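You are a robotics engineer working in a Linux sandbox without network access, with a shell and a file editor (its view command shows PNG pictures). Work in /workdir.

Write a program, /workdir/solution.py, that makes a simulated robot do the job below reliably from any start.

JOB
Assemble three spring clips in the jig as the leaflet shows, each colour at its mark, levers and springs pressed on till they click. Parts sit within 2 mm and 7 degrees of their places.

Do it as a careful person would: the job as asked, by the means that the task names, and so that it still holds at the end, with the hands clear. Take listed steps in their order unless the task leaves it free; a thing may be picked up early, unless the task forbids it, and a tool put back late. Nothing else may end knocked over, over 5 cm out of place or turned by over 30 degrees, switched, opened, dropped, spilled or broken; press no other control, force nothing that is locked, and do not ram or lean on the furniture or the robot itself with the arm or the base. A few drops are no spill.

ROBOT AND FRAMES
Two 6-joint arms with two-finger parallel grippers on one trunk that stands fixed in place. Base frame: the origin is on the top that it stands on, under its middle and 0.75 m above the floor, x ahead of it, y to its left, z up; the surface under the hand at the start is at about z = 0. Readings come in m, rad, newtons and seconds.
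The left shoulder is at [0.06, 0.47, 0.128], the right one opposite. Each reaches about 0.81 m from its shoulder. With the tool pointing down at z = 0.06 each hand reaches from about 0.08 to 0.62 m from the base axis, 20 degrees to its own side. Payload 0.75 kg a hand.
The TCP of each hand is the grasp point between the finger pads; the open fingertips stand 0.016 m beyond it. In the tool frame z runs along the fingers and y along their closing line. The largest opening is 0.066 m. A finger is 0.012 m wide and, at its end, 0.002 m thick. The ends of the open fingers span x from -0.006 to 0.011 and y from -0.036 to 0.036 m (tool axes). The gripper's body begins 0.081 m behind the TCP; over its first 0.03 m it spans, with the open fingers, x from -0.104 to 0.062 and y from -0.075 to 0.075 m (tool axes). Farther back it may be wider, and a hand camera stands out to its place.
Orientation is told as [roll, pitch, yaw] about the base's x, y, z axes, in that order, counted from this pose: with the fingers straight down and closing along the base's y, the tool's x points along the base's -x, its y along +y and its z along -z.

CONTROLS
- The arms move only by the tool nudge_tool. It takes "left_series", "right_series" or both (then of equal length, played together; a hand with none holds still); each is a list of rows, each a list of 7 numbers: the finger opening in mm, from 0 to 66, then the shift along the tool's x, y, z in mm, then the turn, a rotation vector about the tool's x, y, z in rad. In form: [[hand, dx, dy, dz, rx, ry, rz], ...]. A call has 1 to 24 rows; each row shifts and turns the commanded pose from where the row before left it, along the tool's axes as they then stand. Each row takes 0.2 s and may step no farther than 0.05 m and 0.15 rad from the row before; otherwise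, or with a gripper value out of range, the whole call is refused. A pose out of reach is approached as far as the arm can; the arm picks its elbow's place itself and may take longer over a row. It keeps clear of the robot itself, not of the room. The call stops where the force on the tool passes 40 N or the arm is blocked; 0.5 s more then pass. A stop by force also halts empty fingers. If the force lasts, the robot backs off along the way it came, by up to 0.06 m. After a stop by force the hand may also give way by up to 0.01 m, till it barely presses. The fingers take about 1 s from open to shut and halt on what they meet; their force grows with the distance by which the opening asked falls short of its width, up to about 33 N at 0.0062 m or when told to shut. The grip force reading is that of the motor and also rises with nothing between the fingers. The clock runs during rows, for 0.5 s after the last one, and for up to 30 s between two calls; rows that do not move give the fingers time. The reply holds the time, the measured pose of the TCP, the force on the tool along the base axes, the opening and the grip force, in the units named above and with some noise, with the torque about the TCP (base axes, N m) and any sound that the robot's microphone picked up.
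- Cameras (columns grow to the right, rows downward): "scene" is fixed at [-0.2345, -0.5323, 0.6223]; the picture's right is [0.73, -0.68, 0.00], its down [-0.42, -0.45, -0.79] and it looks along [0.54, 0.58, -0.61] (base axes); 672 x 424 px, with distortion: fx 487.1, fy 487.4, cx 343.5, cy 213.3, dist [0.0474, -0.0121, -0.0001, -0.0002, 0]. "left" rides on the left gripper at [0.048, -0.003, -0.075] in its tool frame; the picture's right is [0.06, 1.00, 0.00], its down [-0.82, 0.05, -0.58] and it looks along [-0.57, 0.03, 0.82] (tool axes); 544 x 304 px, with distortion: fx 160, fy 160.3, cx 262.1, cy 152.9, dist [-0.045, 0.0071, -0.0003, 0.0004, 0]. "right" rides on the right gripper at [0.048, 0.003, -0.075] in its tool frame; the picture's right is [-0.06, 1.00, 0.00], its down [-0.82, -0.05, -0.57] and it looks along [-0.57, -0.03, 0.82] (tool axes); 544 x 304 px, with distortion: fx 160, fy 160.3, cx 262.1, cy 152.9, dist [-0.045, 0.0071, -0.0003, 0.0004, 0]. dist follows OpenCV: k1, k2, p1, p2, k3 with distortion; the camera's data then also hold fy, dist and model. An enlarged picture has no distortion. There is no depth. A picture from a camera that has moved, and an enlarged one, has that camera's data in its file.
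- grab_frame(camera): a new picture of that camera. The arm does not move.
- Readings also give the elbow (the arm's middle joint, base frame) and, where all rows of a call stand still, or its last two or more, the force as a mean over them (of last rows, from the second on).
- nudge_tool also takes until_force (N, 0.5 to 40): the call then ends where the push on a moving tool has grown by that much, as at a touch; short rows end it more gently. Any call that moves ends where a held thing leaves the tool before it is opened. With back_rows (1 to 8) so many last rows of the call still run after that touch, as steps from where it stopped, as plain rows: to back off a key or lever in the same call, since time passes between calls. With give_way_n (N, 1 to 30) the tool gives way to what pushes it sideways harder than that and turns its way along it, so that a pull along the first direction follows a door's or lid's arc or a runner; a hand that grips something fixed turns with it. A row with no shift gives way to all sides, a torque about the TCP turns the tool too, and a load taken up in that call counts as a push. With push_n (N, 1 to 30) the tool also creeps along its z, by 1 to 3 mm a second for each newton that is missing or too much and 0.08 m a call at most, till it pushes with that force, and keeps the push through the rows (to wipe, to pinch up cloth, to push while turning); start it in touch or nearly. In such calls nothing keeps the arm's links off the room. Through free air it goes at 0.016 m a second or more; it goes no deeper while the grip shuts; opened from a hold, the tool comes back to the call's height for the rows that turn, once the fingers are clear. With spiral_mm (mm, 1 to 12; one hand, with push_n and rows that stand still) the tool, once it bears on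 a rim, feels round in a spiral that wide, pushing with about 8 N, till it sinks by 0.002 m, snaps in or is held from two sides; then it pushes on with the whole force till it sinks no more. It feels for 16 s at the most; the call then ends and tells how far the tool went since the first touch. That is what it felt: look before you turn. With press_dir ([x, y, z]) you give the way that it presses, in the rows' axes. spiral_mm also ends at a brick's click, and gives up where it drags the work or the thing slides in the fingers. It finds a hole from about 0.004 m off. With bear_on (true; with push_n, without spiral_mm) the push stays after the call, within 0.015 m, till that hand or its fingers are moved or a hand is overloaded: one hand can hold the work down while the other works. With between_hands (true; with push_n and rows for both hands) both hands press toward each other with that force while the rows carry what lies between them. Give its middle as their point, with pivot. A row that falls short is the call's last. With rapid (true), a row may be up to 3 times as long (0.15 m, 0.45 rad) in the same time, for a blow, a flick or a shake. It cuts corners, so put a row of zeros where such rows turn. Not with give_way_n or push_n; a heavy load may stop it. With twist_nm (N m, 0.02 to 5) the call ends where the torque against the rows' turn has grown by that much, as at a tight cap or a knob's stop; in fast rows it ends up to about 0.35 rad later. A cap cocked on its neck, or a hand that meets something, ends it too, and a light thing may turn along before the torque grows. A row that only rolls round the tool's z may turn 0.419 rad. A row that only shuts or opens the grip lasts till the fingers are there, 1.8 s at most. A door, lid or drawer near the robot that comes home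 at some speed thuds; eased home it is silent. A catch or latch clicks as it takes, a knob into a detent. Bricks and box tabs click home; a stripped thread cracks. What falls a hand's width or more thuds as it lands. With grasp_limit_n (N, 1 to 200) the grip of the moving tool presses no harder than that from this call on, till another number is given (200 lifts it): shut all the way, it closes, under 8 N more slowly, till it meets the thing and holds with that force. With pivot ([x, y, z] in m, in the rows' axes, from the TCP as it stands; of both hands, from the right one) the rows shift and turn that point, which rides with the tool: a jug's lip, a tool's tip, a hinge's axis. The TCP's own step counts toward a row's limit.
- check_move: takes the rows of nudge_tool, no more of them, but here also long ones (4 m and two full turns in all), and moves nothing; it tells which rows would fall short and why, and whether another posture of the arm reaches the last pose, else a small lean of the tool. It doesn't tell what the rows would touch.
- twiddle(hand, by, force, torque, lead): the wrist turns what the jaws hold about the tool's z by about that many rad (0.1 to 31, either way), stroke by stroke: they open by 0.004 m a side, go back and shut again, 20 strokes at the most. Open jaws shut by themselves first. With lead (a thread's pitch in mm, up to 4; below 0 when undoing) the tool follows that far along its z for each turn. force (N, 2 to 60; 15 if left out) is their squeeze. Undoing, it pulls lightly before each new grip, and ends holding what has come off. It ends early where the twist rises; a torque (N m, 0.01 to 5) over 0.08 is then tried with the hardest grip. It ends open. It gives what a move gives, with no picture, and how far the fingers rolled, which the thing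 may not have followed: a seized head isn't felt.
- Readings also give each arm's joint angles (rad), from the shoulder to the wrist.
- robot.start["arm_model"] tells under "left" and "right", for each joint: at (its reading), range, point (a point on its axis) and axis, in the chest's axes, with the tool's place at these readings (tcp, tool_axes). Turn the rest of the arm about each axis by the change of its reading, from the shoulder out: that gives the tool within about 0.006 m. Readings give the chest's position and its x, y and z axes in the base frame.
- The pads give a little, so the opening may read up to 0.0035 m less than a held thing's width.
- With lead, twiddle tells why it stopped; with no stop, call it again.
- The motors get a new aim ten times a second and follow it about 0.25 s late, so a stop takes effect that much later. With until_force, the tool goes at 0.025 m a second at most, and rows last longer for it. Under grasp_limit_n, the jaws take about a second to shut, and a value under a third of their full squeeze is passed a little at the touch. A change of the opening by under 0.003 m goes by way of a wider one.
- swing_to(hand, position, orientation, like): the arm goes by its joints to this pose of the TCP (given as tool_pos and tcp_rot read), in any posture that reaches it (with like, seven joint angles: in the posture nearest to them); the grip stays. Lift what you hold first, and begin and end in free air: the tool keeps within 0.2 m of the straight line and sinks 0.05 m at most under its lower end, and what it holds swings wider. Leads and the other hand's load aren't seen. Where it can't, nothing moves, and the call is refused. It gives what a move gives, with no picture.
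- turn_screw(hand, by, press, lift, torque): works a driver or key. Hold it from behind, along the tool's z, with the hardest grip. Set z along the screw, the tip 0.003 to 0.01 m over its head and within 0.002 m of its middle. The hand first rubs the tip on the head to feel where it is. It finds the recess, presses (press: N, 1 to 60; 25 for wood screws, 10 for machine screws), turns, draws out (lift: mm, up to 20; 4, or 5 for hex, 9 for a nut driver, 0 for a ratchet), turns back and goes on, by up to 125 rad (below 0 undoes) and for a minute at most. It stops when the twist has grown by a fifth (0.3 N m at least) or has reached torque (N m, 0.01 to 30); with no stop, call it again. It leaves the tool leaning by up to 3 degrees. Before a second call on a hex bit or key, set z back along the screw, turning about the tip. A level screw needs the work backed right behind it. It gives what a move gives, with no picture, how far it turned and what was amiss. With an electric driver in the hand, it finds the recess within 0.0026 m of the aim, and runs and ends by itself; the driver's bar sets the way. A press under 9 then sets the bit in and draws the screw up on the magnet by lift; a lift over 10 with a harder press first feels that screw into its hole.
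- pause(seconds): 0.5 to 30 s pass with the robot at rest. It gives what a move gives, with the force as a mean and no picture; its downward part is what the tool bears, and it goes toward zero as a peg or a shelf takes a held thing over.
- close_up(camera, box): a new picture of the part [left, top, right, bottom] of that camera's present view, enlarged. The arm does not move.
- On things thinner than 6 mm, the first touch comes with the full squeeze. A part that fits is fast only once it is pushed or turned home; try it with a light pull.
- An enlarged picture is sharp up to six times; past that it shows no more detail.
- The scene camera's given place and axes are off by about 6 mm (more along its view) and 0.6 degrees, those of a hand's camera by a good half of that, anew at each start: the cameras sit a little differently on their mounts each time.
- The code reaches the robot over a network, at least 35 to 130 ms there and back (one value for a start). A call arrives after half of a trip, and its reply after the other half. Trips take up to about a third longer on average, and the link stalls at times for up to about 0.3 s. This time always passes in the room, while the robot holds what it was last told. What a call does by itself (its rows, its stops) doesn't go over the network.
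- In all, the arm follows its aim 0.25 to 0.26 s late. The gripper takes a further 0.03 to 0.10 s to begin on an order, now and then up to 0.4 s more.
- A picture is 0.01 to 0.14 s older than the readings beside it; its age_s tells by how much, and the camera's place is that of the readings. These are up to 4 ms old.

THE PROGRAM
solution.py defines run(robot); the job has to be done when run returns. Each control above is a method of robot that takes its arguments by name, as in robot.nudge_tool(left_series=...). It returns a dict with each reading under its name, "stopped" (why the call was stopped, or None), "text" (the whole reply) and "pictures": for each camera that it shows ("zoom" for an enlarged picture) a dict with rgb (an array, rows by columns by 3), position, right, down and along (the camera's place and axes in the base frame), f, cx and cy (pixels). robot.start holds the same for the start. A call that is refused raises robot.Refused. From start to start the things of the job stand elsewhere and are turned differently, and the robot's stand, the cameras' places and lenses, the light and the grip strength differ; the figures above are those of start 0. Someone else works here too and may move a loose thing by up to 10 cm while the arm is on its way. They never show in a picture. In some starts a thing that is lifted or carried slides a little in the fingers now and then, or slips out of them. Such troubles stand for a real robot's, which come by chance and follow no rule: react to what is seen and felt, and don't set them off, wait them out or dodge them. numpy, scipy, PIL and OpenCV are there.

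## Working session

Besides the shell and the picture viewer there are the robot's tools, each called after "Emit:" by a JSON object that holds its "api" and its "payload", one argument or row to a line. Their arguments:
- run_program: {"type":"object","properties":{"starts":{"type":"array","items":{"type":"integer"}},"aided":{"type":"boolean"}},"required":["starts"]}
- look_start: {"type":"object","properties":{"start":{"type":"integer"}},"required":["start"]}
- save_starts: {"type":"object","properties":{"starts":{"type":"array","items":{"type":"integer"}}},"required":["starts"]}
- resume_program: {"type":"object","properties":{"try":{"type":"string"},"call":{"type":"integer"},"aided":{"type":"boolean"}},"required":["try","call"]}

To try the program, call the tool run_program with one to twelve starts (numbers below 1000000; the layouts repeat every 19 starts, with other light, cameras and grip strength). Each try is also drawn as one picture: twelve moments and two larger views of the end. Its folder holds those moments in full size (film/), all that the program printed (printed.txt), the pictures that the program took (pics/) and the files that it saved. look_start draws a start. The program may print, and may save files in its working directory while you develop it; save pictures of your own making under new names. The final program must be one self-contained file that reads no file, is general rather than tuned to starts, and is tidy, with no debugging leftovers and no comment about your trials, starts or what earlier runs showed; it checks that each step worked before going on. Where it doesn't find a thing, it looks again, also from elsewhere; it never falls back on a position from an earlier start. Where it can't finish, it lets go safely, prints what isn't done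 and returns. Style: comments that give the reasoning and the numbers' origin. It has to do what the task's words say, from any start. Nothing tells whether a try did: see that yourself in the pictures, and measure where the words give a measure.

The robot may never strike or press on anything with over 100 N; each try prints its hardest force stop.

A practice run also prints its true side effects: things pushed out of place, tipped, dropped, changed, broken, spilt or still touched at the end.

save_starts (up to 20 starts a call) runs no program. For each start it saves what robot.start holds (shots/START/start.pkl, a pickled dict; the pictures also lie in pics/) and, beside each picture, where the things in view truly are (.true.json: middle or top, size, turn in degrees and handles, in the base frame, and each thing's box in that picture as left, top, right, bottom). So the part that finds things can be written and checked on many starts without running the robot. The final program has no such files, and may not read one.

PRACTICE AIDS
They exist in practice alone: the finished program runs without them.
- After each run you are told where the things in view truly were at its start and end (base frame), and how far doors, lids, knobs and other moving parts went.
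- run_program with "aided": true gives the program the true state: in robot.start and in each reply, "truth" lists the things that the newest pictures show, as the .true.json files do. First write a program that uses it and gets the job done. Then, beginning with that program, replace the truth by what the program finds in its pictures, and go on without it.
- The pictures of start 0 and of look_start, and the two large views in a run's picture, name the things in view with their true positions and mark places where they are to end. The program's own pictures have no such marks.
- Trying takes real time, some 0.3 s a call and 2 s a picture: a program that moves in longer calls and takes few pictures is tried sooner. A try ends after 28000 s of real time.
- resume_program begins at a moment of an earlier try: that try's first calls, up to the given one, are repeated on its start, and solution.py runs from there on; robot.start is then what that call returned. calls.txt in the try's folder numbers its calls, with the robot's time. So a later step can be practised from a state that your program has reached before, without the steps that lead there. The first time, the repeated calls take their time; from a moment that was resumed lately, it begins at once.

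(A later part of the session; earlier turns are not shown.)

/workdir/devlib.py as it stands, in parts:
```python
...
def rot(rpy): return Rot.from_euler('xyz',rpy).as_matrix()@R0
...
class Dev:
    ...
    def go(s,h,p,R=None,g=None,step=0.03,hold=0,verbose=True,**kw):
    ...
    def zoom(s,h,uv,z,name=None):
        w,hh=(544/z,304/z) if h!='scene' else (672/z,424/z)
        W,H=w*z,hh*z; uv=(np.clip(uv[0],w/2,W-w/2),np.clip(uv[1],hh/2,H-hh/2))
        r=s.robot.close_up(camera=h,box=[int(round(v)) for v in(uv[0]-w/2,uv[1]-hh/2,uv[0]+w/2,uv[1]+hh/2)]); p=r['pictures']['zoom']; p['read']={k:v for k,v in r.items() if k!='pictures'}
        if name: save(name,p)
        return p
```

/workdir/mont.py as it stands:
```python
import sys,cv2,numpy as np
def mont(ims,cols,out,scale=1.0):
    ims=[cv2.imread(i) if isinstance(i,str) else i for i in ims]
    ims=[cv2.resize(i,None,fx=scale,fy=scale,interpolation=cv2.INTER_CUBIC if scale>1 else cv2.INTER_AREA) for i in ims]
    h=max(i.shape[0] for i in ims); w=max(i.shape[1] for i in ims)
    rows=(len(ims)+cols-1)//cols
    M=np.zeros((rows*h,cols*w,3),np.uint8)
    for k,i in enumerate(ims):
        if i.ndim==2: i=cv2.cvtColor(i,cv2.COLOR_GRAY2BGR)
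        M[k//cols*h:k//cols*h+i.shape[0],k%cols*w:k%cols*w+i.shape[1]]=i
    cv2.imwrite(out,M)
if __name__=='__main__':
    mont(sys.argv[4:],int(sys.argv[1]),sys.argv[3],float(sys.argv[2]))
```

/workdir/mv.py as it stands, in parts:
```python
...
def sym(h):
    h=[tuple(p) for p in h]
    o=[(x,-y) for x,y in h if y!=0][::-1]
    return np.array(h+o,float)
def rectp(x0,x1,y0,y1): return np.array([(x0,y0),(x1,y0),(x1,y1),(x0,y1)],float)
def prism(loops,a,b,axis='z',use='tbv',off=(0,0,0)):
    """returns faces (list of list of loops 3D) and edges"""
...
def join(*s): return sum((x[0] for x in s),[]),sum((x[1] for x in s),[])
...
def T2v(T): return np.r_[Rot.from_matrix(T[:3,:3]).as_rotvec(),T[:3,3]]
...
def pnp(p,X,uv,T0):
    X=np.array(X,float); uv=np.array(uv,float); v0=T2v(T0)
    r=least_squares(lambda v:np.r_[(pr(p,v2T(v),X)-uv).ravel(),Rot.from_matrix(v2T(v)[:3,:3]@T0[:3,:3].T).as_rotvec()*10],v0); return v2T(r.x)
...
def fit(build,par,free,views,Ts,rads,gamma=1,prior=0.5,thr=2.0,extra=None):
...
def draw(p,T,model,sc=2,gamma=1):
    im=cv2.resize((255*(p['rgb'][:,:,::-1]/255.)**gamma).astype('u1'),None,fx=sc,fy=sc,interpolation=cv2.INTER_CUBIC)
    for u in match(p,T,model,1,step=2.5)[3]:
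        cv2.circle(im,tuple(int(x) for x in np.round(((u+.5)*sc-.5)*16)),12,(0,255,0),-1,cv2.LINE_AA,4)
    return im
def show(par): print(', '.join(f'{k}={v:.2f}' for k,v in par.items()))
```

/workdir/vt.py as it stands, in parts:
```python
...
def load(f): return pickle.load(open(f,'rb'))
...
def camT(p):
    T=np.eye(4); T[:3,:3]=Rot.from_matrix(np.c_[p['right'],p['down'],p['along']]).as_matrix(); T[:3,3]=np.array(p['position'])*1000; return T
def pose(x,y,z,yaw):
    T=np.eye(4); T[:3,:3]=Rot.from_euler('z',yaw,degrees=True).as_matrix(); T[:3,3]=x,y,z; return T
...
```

View /workdir/v/a.png

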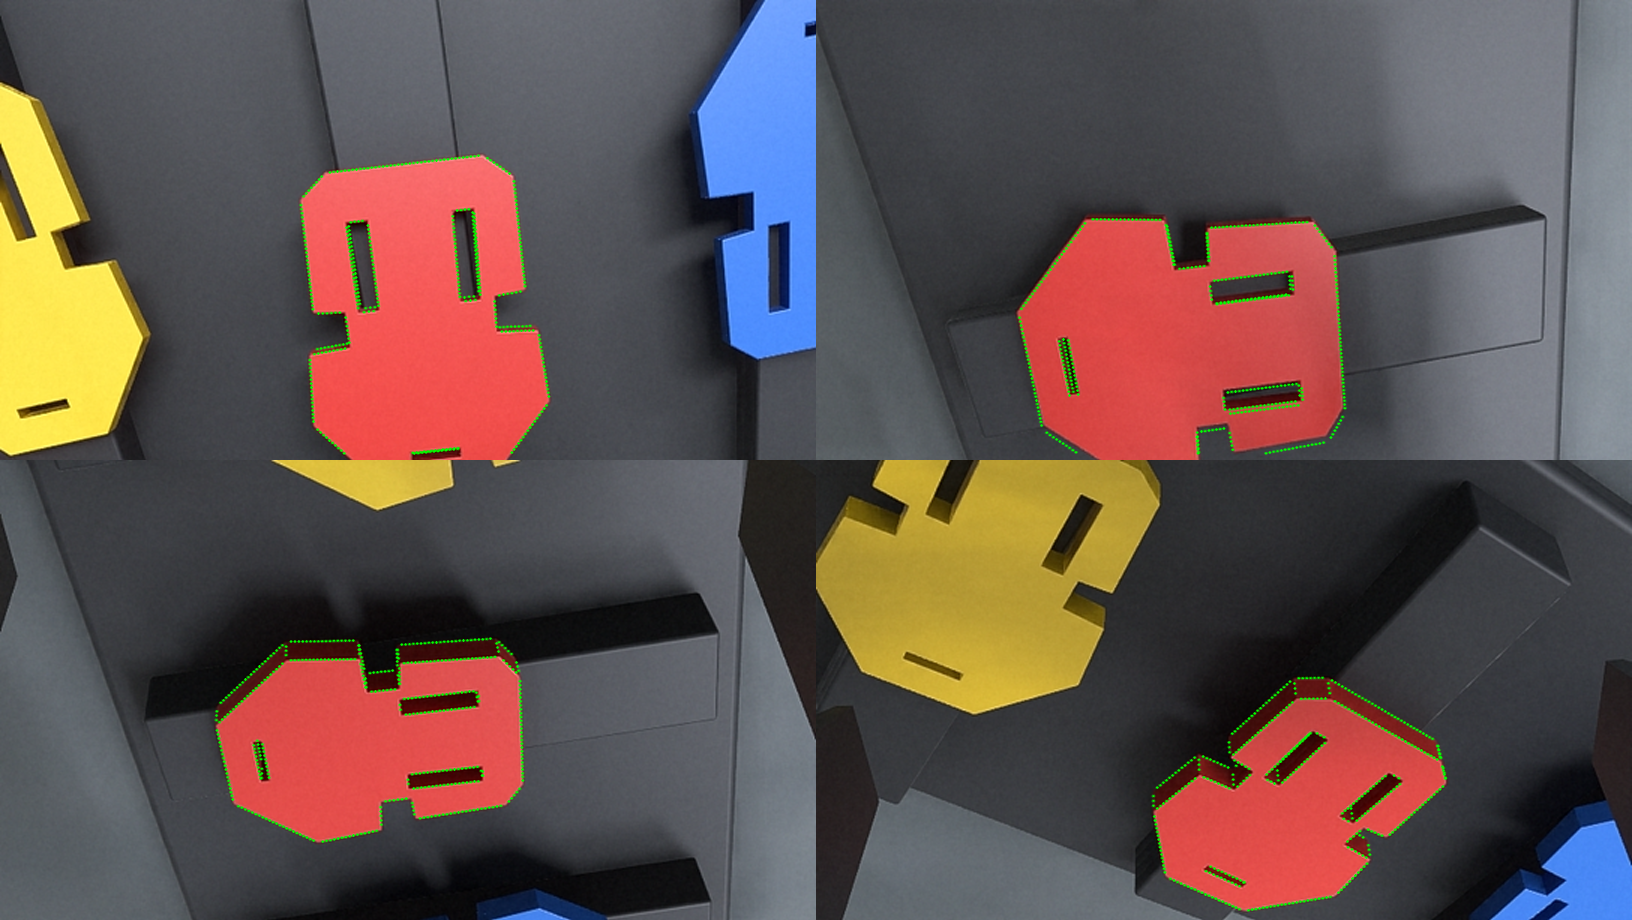

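```bash
cd /workdir; cat > m_jig.py <<'E'
from mv import *
from mont import mont
R='runs/005_start18/'
par=dict(P=60,px0=-50.5,px1=37,py=104,m0=-46.3,m1=-34.8,my=12.5,B=29,b1=-15.5,b2=7,by=15,ry=8,H=10,
  ti=11.7,to=15,tc=13.3,h1=2,h2=4.5,f0=-23,f1=-16,r0=9,r1=19,ei=25.7,ec=27.3,eo=29,ey=8,sx0=-41,sx1=28,sy=95,sr=4.7,sh=4)
def build(q):
    globals().update(q); S=[prism([rectp(px0,px1,-py,py)],-8,0,use='t')]
    for k in(-1,0,1):
        o=(0,k*P,0)
        S.append(prism([rectp(m0,m1,-my,my)],0,0.02,use='t',off=o))
        S.append(prism([sym([(-B,by),(b1,by),(b1,ry),(b2,ry),(b2,by),(B,by)])],0,H,off=o))
        for s in(-1,1):
            pf=np.array([(s*ti,H),(s*ti,H+h1),(s*tc,H+h2),(s*to,H+h2),(s*to,H)])
            S+=[prism([pf],f0,f1,'x',off=o),prism([pf],r0,r1,'x',off=o)]
            pf=np.array([(s*ei,H),(s*ei,H+h1),(s*ec,H+h2),(s*eo,H+h2),(s*eo,H)])
            S.append(prism([pf],-ey,ey,'y',off=o))
    a=np.arange(12)*np.pi/6
    for x in(sx0,sx1):
        for y in(-sy,sy): S.append(prism([np.c_[x+sr*np.cos(a),y+sr*np.sin(a)]],0,sh,use='tb'))
    return join(*S)
if __name__=='__main__':
    views=[load(R+f'jig{i}z.pkl') for i in range(7)]
    tl=lambda k,pts:[((x-653*(k%3))/1.2,(y-368*(k//3))/1.2) for x,y in pts]
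    W=pose(247,0,8,0); a,b,c=-46.3,-34.8,12.5
    pts=[([(-50.5,-104,0),(-50.5,104,0),(37,-104,0),(37,104,0)],[(690,472),(1285,434),(762,717),(1228,689)]),
     ([(a,-60-c,0),(b,-60+c,0),(b,60-c,0),(a,c,0),(29,-15,10),(29,15,10)],[(1330,428),(1452,480),(1842,449),(1697,398),(1609,727),(1712,722)]),
     ([(a,-60-c,0),(b,-60+c,0),(b,60-c,0),(a,c,0),(29,-15,10),(29,15,10)],[(2,773),(130,820),(576,790),(409,745),(298,1057),(416,1053)]),
     ([(a,-c,0),(b,-c,0),(a,c,0),(b,c,0),(29,-15,10),(7,-15,10)],[(1186,900),(1120,906),(1174,1044),(1117,1049),(752,930),(890,917)]),
     ([(a,-c,0),(b,-c,0),(a,c,0),(b,c,0),(29,-15,0),(7,-15,0),(a,60-c,0)],[(1809,860),(1752,866),(1804,957),(1752,962),(1437,892),(1548,881),(1798,1066)]),
     ([(a,-c,0),(b,-c,0),(a,c,0),(b,c,0),(29,-15,0),(7,-15,0),(a,60-c,0)],[(546,1212),(487,1219),(530,1285),(479,1290),(180,1250),(286,1239),(511,1355)]),
     ([(a,-c,0),(b,-c,0),(a,c,0),(b,c,0),(-29,-15,0),(29,-15,10)],[(1109,1136),(1065,1188),(1209,1208),(1164,1252),(1034,1206),(880,1420)])]
    Ts=[pnp(p,X,tl(k+4,uv),np.linalg.inv(camT(p))@W) for k,(p,(X,uv)) in enumerate(zip(views,pts))]
    par,Ts=fit(build,par,'px0 px1 py m0 m1 my B b1 b2 by ry H sx0 sx1 sy'.split(),views,Ts,[10,8,6],gamma=.6,thr=8); show(par)
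    par,Ts=fit(build,par,[k for k in par if k not in('P',)],views,Ts,[5,4,3,2,2],gamma=.6,thr=1.5,prior=2); show(par)
    for p,T in zip(views,Ts): print(T2v(W@np.linalg.inv(T)@np.linalg.inv(camT(p)))[:3]*57.3,(W@np.linalg.inv(T))[:3,3]-camT(p)[:3,3])
    pickle.dump((par,Ts),open('jigfit.pkl','wb'))
    mont([draw(p,T,build(par),1.7,.6) for p,T in list(zip(views,Ts))[1:]],2,'v/a.png')
E
time python3 m_jig.py
```

```text
med res [0.46, 0.53, 0.56, 1.1, 0.3, 0.43, 0.49]
P=60.00, px0=-50.02, px1=38.14, py=103.97, m0=-45.82, m1=-34.05, my=12.65, B=28.39, b1=-14.75, b2=6.60, by=14.89, ry=8.18, H=9.46, ti=11.70, to=15.00, tc=13.30, h1=2.00, h2=4.50, f0=-23.00, f1=-16.00, r0=9.00, r1=19.00, ei=25.70, ec=27.30, eo=29.00, ey=8.00, sx0=-108.66, sx1=28.00, sy=111.44, sr=4.70, sh=4.00
med res [0.15, 0.15, 0.22, 0.71, 0.19, 0.18, 0.19]
P=60.00, px0=-49.90, px1=37.71, py=103.59, m0=-45.81, m1=-34.10, my=12.64, B=28.30, b1=-14.91, b2=6.45, by=14.91, ry=8.18, H=9.39, ti=11.37, to=14.99, tc=13.04, h1=2.63, h2=4.50, f0=-22.50, f1=-15.89, r0=8.42, r1=17.97, ei=24.49, ec=28.38, eo=28.38, ey=7.51, sx0=-108.66, sx1=28.02, sy=111.45, sr=4.67, sh=4.00
[1.112 4.501 0.265] [16.472 -6.831 -0.572]
[ 1.088  4.403 -0.615] [17.197 -6.871  1.502]
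[ 0.625  4.381 -1.019] [19.082 -5.95   2.024]
[-4.77   8.184 -0.336] [30.969 -1.78  -3.077]
[ 0.711  4.404 -1.177] [ 20.149 -11.298  -3.072]
[ 1.05   3.067 -2.079] [ 21.003 -10.359  -4.814]
[-0.312  3.767 -1.662] [ 18.522 -10.57   -4.095]
real	0m28.309s
user	0m41.359s
sys	0m0.299s
```

View /workdir/v/a.png

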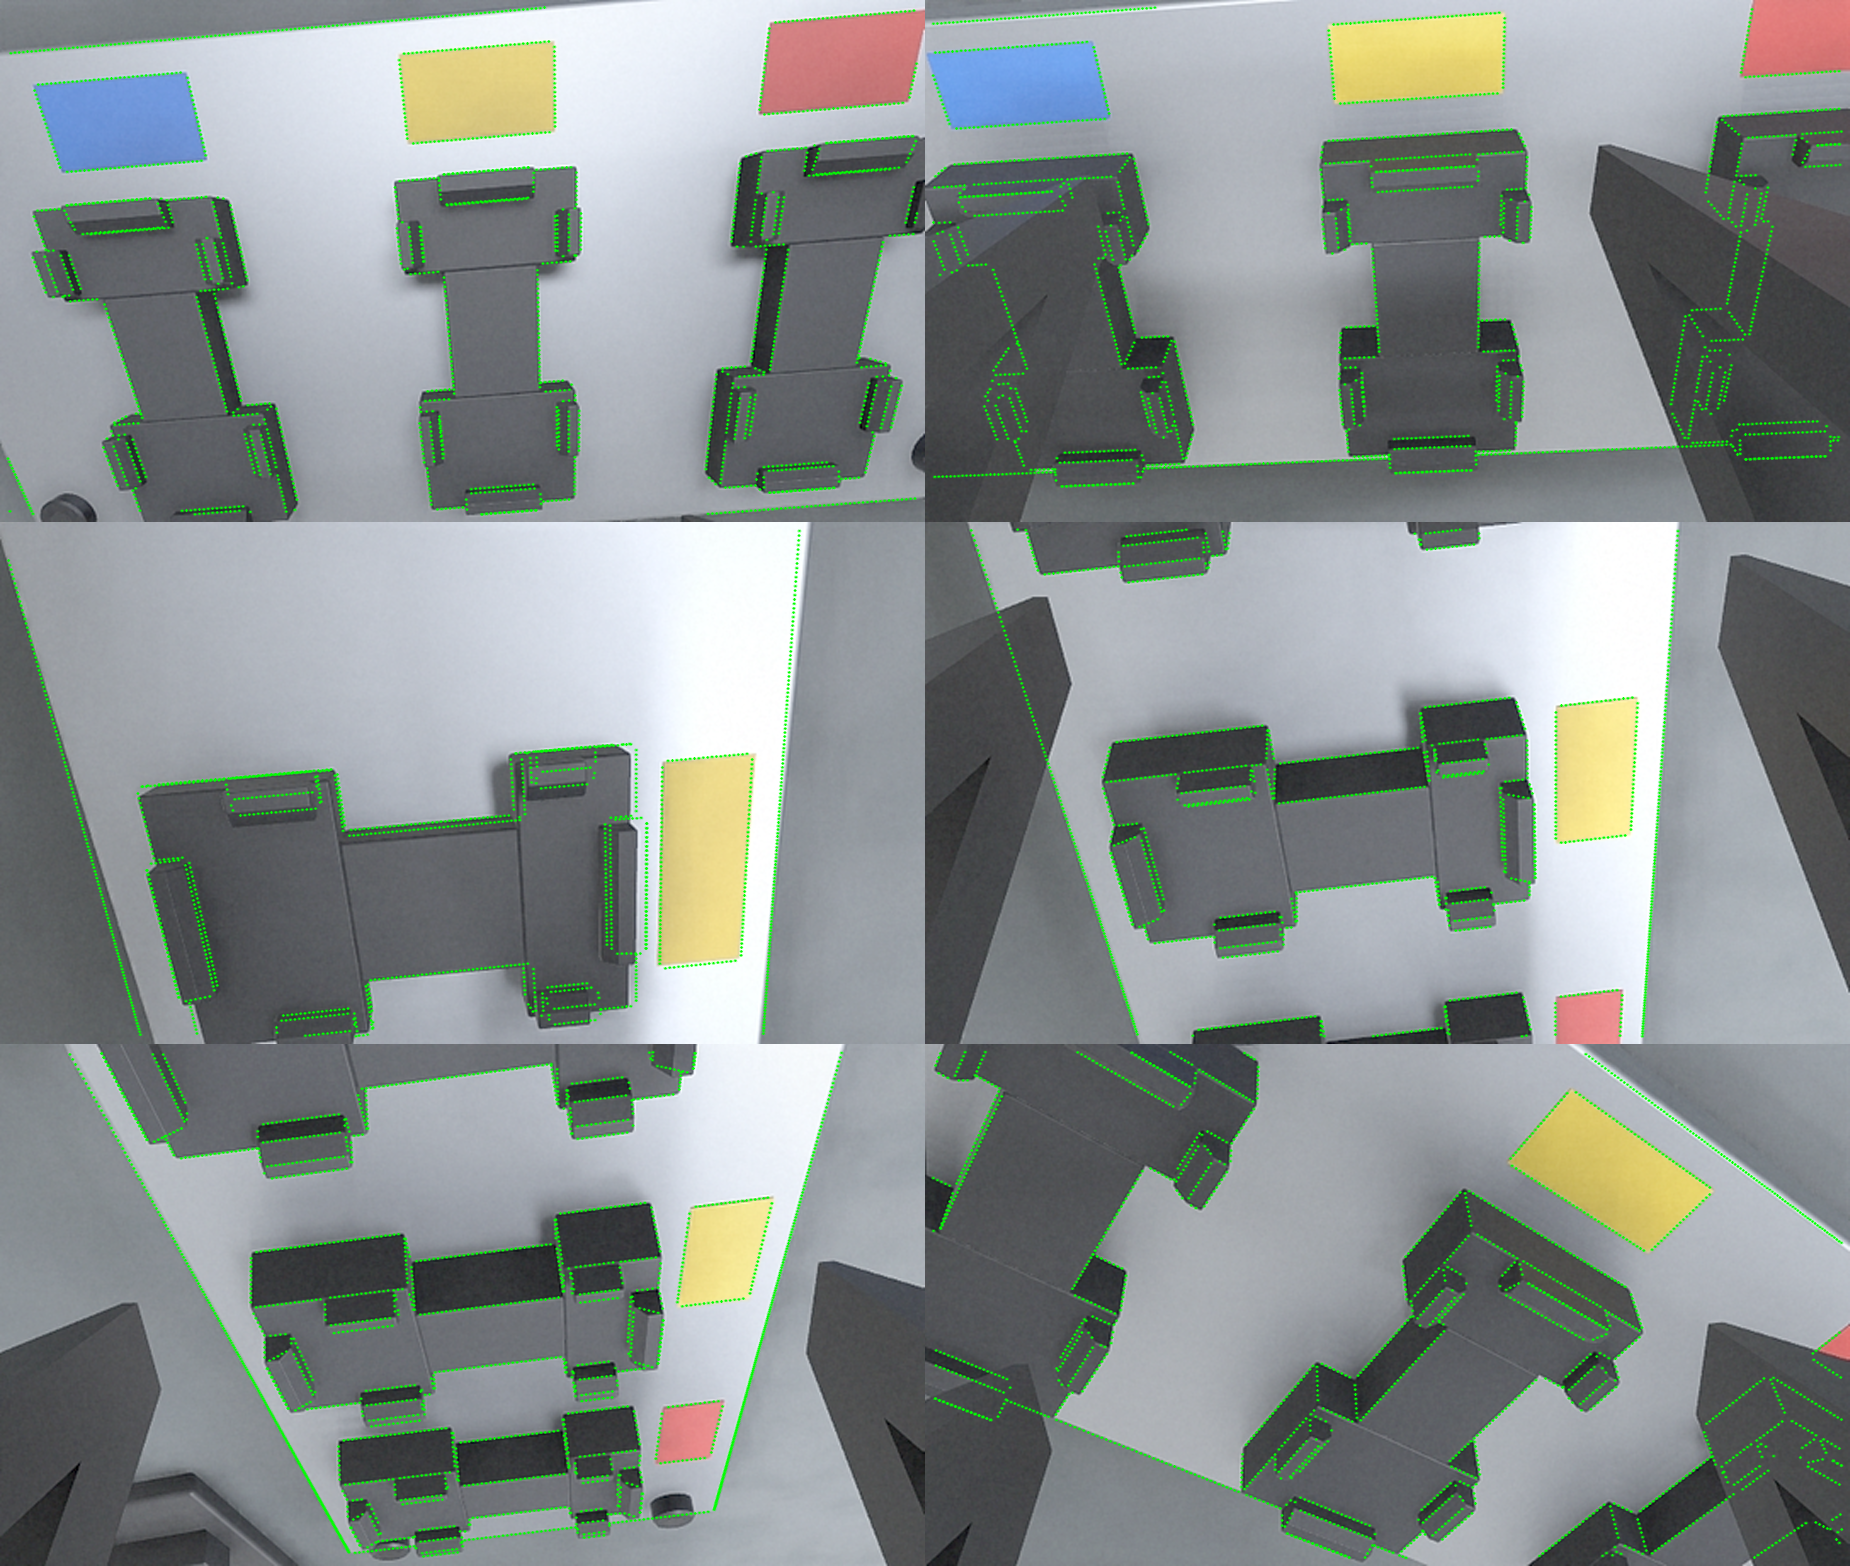

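```bash
cd /workdir; cat > m_base.py <<'E'
from mv import *
from mont import mont
R='runs/005_start18/'
par=dict(L=25,ya=8.5,xb=-22.6,yb=11.2,xc=-1,yc=11.2,xd=7.3,yd=9,xe=11,ye=10.6,xf=15,yf=11.2,xg=19,yg=10,xh=22.2,yh=7.7,xi=24.3,yi=4.1,hx=16.4,hr=3.3,s0=-17.2,s1=-8,sa=4.8,sb=7.1,h=2.4,p0=-8.1,p1=-5.1,pa=8.8,pb=11.1,ph=10,pt=11,pc=0.6,rh=4.5,r0=-23.3,r1=-18.3,ry=8,rz=3.5)
def build(q):
    globals().update(q)
    o=sym([(-L,ya),(xb,yb),(xc,yc),(xd,yd),(xe,ye),(xf,yf),(xg,yg),(xh,yh),(xi,yi),(L,0)])
    a=(np.arange(12))*np.pi/6
    S=[prism([o,rectp(s0,s1,sa,sb),rectp(s0,s1,-sb,-sa),np.c_[hx+hr*np.cos(a),hr*np.sin(a)]],0,h,use='tb')]
    pf=np.array([(p0,h),(p0,ph),(p0+pc,pt),(p1-pc,pt),(p1,ph),(p1,h)])
    S+=[prism([pf],pa,pb,'y'),prism([pf],-pb,-pa,'y'),prism([rectp(p0,p1,-pa,pa)],h,rh,use='t')]
    return join(*S)
if __name__=='__main__':
    views=[load(R+f'base{i}z.pkl') for i in range(6)]
    tl=lambda k,pts:[((x-653*(k%3))/1.2,(y-368*(k//3))/1.2) for x,y in pts]
    W=pose(327,150,15,-175)
    pts=[([(16.4,0,2.4),(7.3,9,2.4),(7.3,-9,2.4),(-22.6,11.2,2.4),(-22.6,-11.2,2.4)],[(347,112),(283,183),(391,186),(261,358),(377,361)]),
     ([(16.4,0,2.4),(7.3,9,2.4),(7.3,-9,2.4),(-22.6,11.2,2.4),(-22.6,-11.2,2.4)],[(980,120),(918,172),(1029,176),(898,307),(1018,315)]),
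     ([(16.4,0,2.4),(7.3,9,2.4),(7.3,-9,2.4),(-22.6,11.2,2.4),(-22.6,-11.2,2.4)],[(1553,149),(1612,230),(1628,82),(1805,272),(1849,93)]),
     ([(16.4,0,2.4),(7.3,9,2.4),(-22.6,11.2,2.4),(-22.6,-11.2,0),(-6.6,10,11)],[(227,506),(286,557),(470,591),(504,463),(368,617)]),
     ([(16.4,0,2.4),(7.3,9,2.4),(-22.6,11.2,2.4),(-22.6,-11.2,0),(-6.6,10,11)],[(827,482),(884,519),(1073,545),(1087,457),(960,580)]),
     ([(16.4,0,2.4),(7.3,9,2.4),(-22.6,11.2,2.4),(-22.6,-11.2,0),(-6.6,10,11)],[(1553,475),(1557,546),(1665,648),(1750,558),(1600,636)])]
    Ts=[pnp(p,X,tl(k,uv),np.linalg.inv(camT(p))@W) for k,(p,(X,uv)) in enumerate(zip(views,pts))]
    C=[camT(p) for p in views]
    def extra(TT):
        r=np.array([T2v(W@np.linalg.inv(T)@np.linalg.inv(c))[:3]*57.3 for T,c in zip(TT,C)]); return ((r-r.mean(0))*0.7).ravel()
    par,Ts=fit(build,par,[],views,Ts,[5,4],gamma=1.5,extra=extra)
    par,Ts=fit(build,par,[k for k in par if k!='L'],views,Ts,[3,3,2,2],gamma=1.5,prior=2,extra=extra); show(par)
    for p,T in zip(views,Ts): print(T2v(W@np.linalg.inv(T)@np.linalg.inv(camT(p)))[:3]*57.3,(W@np.linalg.inv(T))[:3,3]-camT(p)[:3,3])
    mont([draw(p,T,build(par),2,1.5)[:,100:1000] for p,T in list(zip(views,Ts))[2:]],2,'v/a.png')
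E
time python3 m_base.py
cat > m_spr.py <<'E'
from mv import *
from mont import mont
R='runs/005_start18/'
par=dict(w=3.75,H=11.3,y0=6.2,y1=6.0,z1=1.5,y2=6.6,z2=7.8,y3=6.2,z3=9.4,y4=4.8,z4=10.4,y5=2.3,z5=11.1,t=0.7,wx=1.8,wy=2.2)
def build(q):
    globals().update(q)
    h=np.array([(y0,0),(y1,z1),(y2,z2),(y3,z3),(y4,z4),(y5,z5),(0,H)]); o=np.vstack([h,h[-2::-1]*[-1,1]])
    d=np.gradient(o,axis=0); d[1:-1]=(lambda e:e[1:]+e[:-1])(np.diff(o,axis=0)/np.linalg.norm(np.diff(o,axis=0),axis=1)[:,None]); d/=np.linalg.norm(d,axis=1)[:,None]
    i=o+t*np.c_[-d[:,1],d[:,0]]
    f,e=prism([np.vstack([o,i[::-1]])],-w,w,'x',use='tb')
    for s in(-1,1):
        e.append((np.array([-w,s*y0,0]),np.array([w,s*y0,0])))
        e.append((np.array([-wx,s*wy,z5+.1]),np.array([wx,s*wy,z5+.1])))
        e.append((np.array([s*wx,-wy,z5+.1]),np.array([s*wx,0,H+.02])));e.append((np.array([s*wx,wy,z5+.1]),np.array([s*wx,0,H+.02])))
    return f,e
if __name__=='__main__':
    mont([cv2.resize(cv2.imread(R+f'spr{i}z.png')[y:y+150,x:x+150],None,fx=5,fy=5,interpolation=cv2.INTER_CUBIC) for i,x,y in[(2,200,30),(3,180,30)]],2,'v/b.png')
E
python3 m_spr.py
```

```text
med res [0.38, 0.45, 0.8, 0.59, 0.5, 1.46]
med res [0.14, 0.18, 0.18, 0.16, 0.21, 0.62]
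L=25.00, ya=8.07, xb=-22.58, yb=11.33, xc=-1.60, yc=11.35, xd=6.73, yd=8.95, xe=10.44, ye=10.84, xf=14.61, yf=11.30, xg=18.67, yg=10.14, xh=22.03, yh=7.65, xi=24.25, yi=4.06, hx=16.11, hr=3.46, s0=-17.55, s1=-8.00, sa=4.88, sb=7.16, h=2.62, p0=-7.81, p1=-4.88, pa=9.28, pb=11.35, ph=10.44, pt=11.32, pc=0.71, rh=5.40, r0=-23.30, r1=-18.30, ry=8.00, rz=3.50
[-3.504  1.861  2.237] [-1.369  4.786  3.244]
[-3.2    1.846  2.512] [-2.448  3.684  2.989]
[-0.596  2.194  2.251] [-0.101 -2.259 -0.365]
[-3.095  1.874  2.545] [-1.062  2.975 -1.57 ]
[-2.499  0.616  3.401] [2.515 2.456 1.702]
[2.139 0.904 3.54 ] [-6.315 -3.3   11.063]
real	0m8.435s
user	0m13.605s
sys	0m0.173s
```

View /workdir/v/a.png

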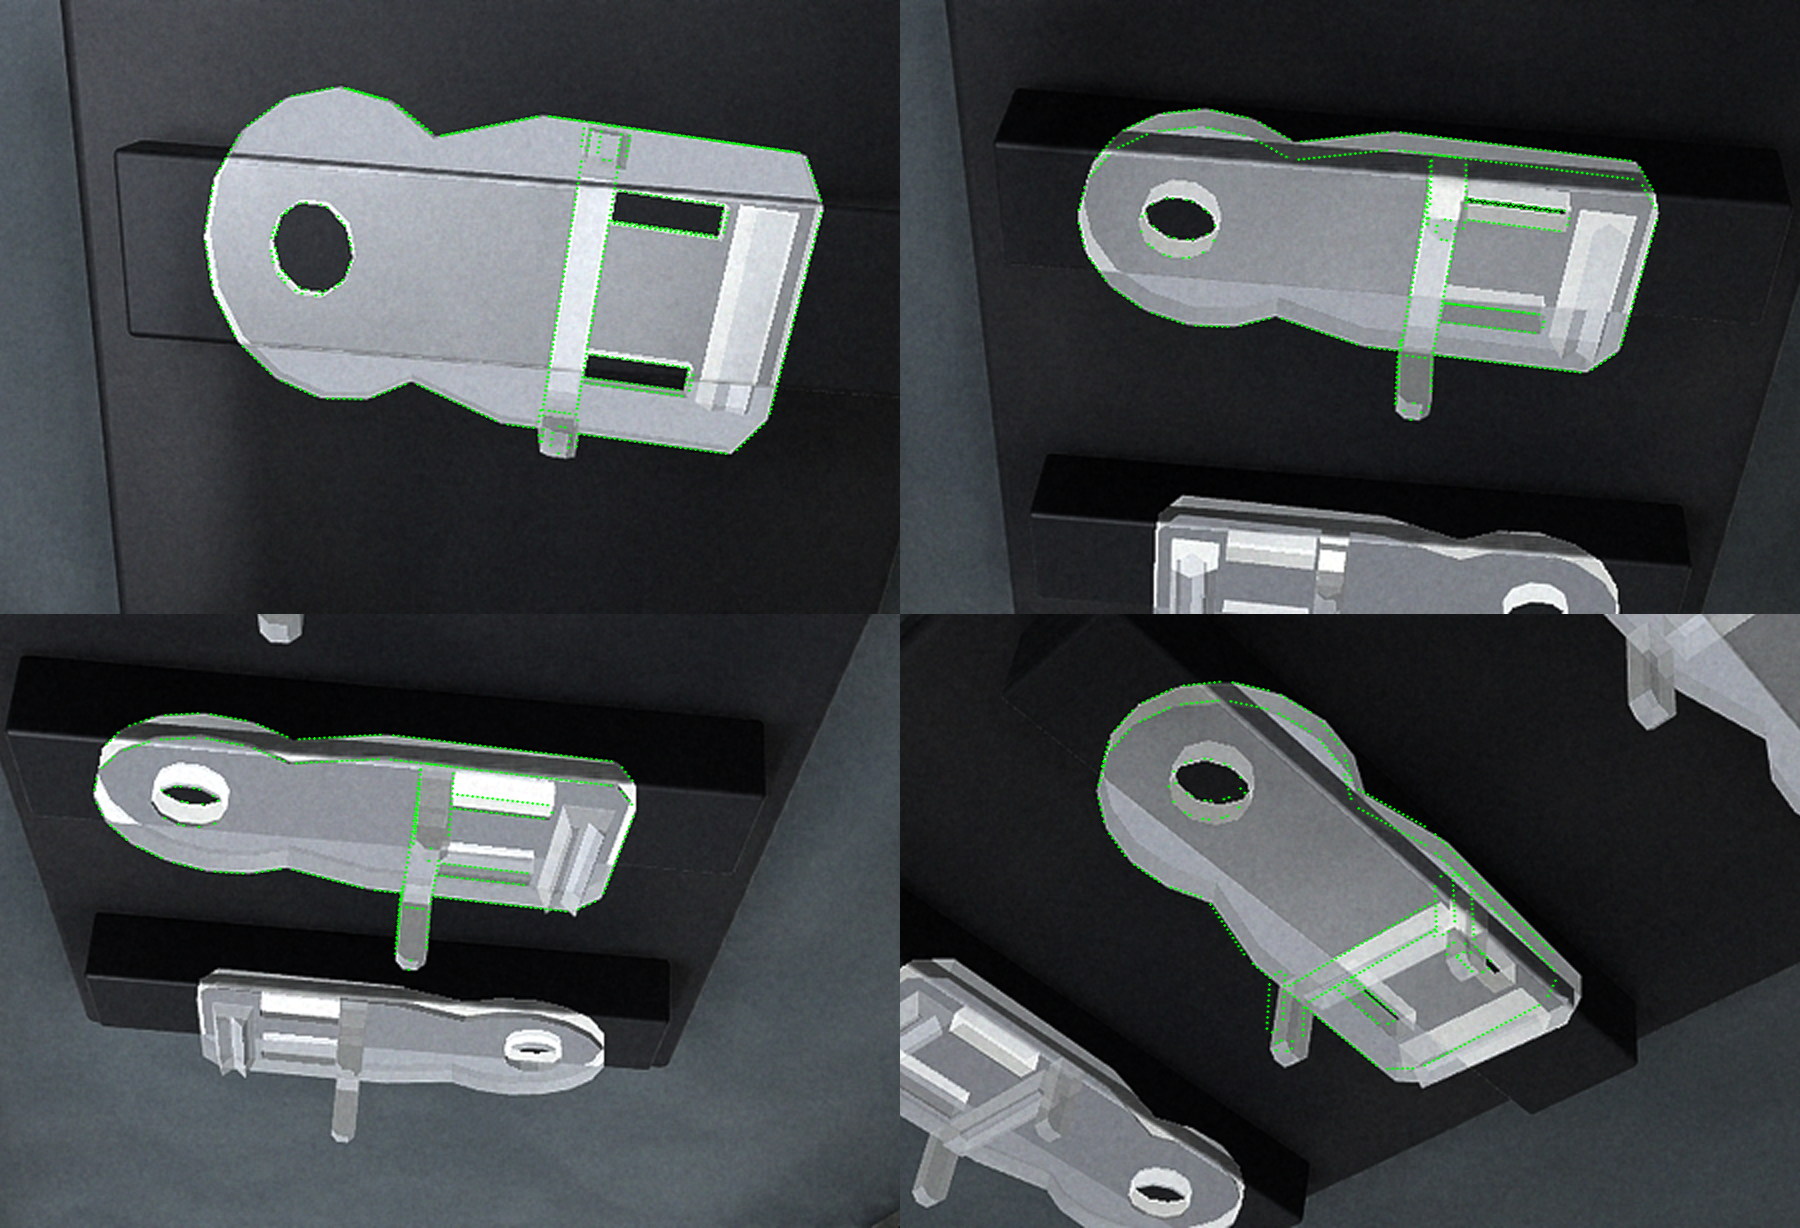

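View /workdir/v/b.png

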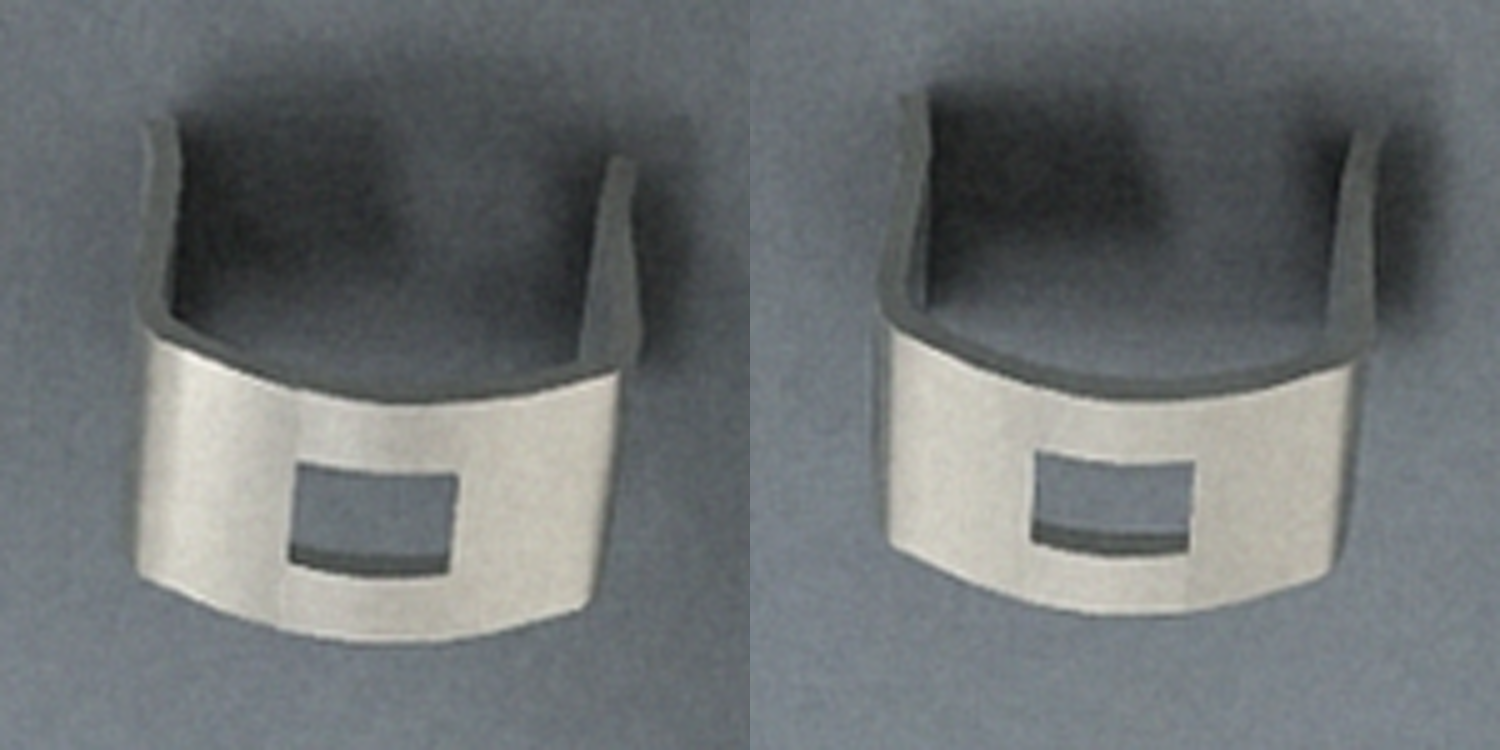

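```bash
cd /workdir; cat >> devlib.py <<'E'
class Kin:
    def __init__(s,st,h):
        m=st['arm_model'][h]; J=[0,1,3,4,5,6]
        s.q0=np.array(m['at'])[J]; s.P=np.array(m['point'])[J]+st['chest position']; s.A=np.array(m['axis'])[J]; s.A/=np.linalg.norm(s.A,axis=1)[:,None]
        s.T0=np.eye(4); s.T0[:3,:3]=Rot.from_matrix(np.array(m['tool_axes']).T).as_matrix(); s.T0[:3,3]=np.array(m['tcp'])+st['chest position']
    def fk(s,q,jac=False):
        T=np.eye(4); ax=[];pt=[]
        for a,p,d in zip(s.A,s.P,q-s.q0):
            ax.append(T[:3,:3]@a); pt.append(T[:3,:3]@p+T[:3,3])
            M=np.eye(4); M[:3,:3]=Rot.from_rotvec(a*d).as_matrix(); M[:3,3]=p-M[:3,:3]@p; T=T@M
        T=T@s.T0
        if not jac: return T
        return T,np.vstack([np.cross(ax,T[:3,3]-np.array(pt)).T,np.array(ax).T])
    def ik(s,p,R,q):
        q=np.array(q,float)
        for _ in range(20):
            T,J=s.fk(q,True); e=np.r_[p-T[:3,3],Rot.from_matrix(R@T[:3,:3].T).as_rotvec()]
            q+=np.clip(np.linalg.solve(J,e),-.3,.3)
            if abs(e).max()<1e-7: break
        return q
def joints(r,h): return np.array(r[h+'_joint angles'])[[0,1,3,4,5,6]]
E
cat > exp.py <<'E'
def run(robot):
    d=Dev(robot); h='right'; k=Kin(robot.start,h)
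    d.go('left',[0.25,0.3,0.2],rot([0,0,0]))
    print(robot.check_move(right_series=[[66,0,0,10,0,0,0]])['text'])
    r=robot.swing_to(hand=h,position=[0.26,0.0,0.10],orientation=[0,0,0]); print(r['text'])
    d.cur[h]=(np.array([0.26,0,0.10]),rot([0,0,0]))
    r=d.go(h,[0.26,0,0.08],hold=3)
    q0=k.ik(*d.cur[h],joints(r,h)); log=[]
    seq=list(np.arange(1,9))+list(np.arange(7,-9,-1))+list(np.arange(-7,3))+[1,0,1,2,3]
    for i,s in enumerate(seq):
        q=q0+s*np.array([0.003,-0.003,0.005,0.008,0.008,0.008]); T=k.fk(q)
        r=d.go(h,T[:3,3],T[:3,:3],verbose=False,hold=0)
        r2=robot.pause(seconds=1.0)
        p=d.zoom(h,(262,85),2,f'a{i}')
        log.append((q,r,r2))
    for i in range(4):
        r=robot.pause(seconds=5); log.append((q,r,r))
    pickle.dump((robot.start,log),open('log.pkl','wb'))
E
cat devlib.py exp.py > solution.py
```

```text
(no output)
```

Emit:
{"api": "run_program", "payload": {
  "starts": [18]
}}

```text
start 18: the program ran to its end; ended at 128 s after 125 calls; force stops 0; side effects: none; picture: runs/006_start18/film.png
truly, at the start (base frame, m): large clip base middle [0.321, 0.198, 0.021], turned 10.0 degrees; large clip base middle [0.327, 0.15, 0.021], turned -175.0 degrees; large clip base middle [0.339, 0.103, 0.021], turned 6.0 degrees; red clip lever middle [0.187, -0.271, 0.017], turned -14.0 degrees; large clip spring middle [0.185, 0.315, 0.006], turned 73.0 degrees; yellow clip lever middle [0.165, -0.316, 0.017], turned -8.0 degrees; large clip spring middle [0.386, -0.049, 0.006], turned 135.0 degrees; blue clip lever middle [0.187, -0.222, 0.017], turned 171.0 degrees; large clip spring middle [0.367, -0.099, 0.006], turned -98.0 degrees; ribbed parts board middle [0.329, 0.15, 0.008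], turned -82.0 degrees; leaflet middle [0.53, -0.071, 0.133], turned -93.0 degrees; thick black washer middle [0.41, 0.463, 0.016], turned -90.0 degrees; brass thumb nut middle [0.245, 0.45, 0.009], turned 90.0 degrees; ribbed parts board middle [0.179, -0.27, 0.008], turned -101.0 degrees; brass thumb nut middle [0.18, 0.45, 0.009], turned 90.0 degrees; copper sprue bush middle [0.41, 0.515, 0.019], turned -90.0 degrees
truly, at the end (base frame, m): large clip base middle [0.321, 0.198, 0.021], turned 10.0 degrees; large clip base middle [0.327, 0.15, 0.021], turned -175.0 degrees; large clip base middle [0.339, 0.103, 0.021], turned 6.0 degrees; red clip lever middle [0.187, -0.271, 0.017], turned -14.0 degrees; yellow clip lever middle [0.165, -0.316, 0.017], turned -8.0 degrees; large clip spring middle [0.386, -0.049, 0.006], turned 135.0 degrees; blue clip lever middle [0.187, -0.222, 0.017], turned 171.0 degrees; large clip spring middle [0.367, -0.099, 0.006], turned -98.0 degrees; ribbed parts board middle [0.329, 0.15, 0.008], turned -82.0 degrees; brass thumb nut middle [0.245, 0.45, 0.009], turned 90.0 degrees; brass thumb nut middle [0.18, 0.45, 0.009], turned 90.0 degrees; ribbed parts board middle [0.179, -0.27, 0.008], turned -101.0 degrees; leaflet middle [0.53, -0.071, 0.133], turned -93.0 degrees; brass core insert middle [0.25, 0.525, 0.008], turned -80.0 degrees; thick black washer middle [0.41, 0.463, 0.016], turned -90.0 degrees; black core insert middle [0.18, 0.525, 0.008], turned -87.0 degrees
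left [0.25 0.3  0.2 ] -> [0.2512, 0.299, 0.1994] [0.009, 0.005, -0.002] [4.9, -3.8, 3.1] None 1.6
every row is in reach
t: 3.1
left_tool_pos: [0.2503, 0.2995, 0.1989]
left_tcp_rot: [0.009, 0.005, -0.002]
left_wrist_force: [5.5, -3.2, 2.3]
left_moment: [0.11, 0.07, 0.01]
left_finger_gap: 0.0659
left_finger_force: 0.0
left_joint angles: [0.733, -0.33, 0.0, 2.009, -0.002, 1.473, 0.73]
left_elbow: [0.0301, 0.497, 0.431]
right_tool_pos: [0.2603, -0.0017, 0.0806]
right_tcp_rot: [-0.038, 0.014, 0.0]
right_wrist_force: [5.3, 10.4, 0.9]
right_moment: [-0.12, 0.06, 0.0]
right_finger_gap: 0.0659
right_finger_force: 0.1
right_joint angles: [1.168, 0.621, 0.0, 1.141, -0.002, 1.421, 1.166]
right_elbow: [0.148, -0.2649, 0.337]
chest position: [-0.0001, -0.0001, 0.1279]
chest axes: [[1.0, 0.0, 0.0], [0.0, 1.0, 0.0], [0.0, 0.0, 1.0]]
right [0.26 0.   0.08] -> [0.2601, -0.0015, 0.0677] [-0.024, 0.007, 0.0] [2.4, 6.5, 2.6] None 4.5
```

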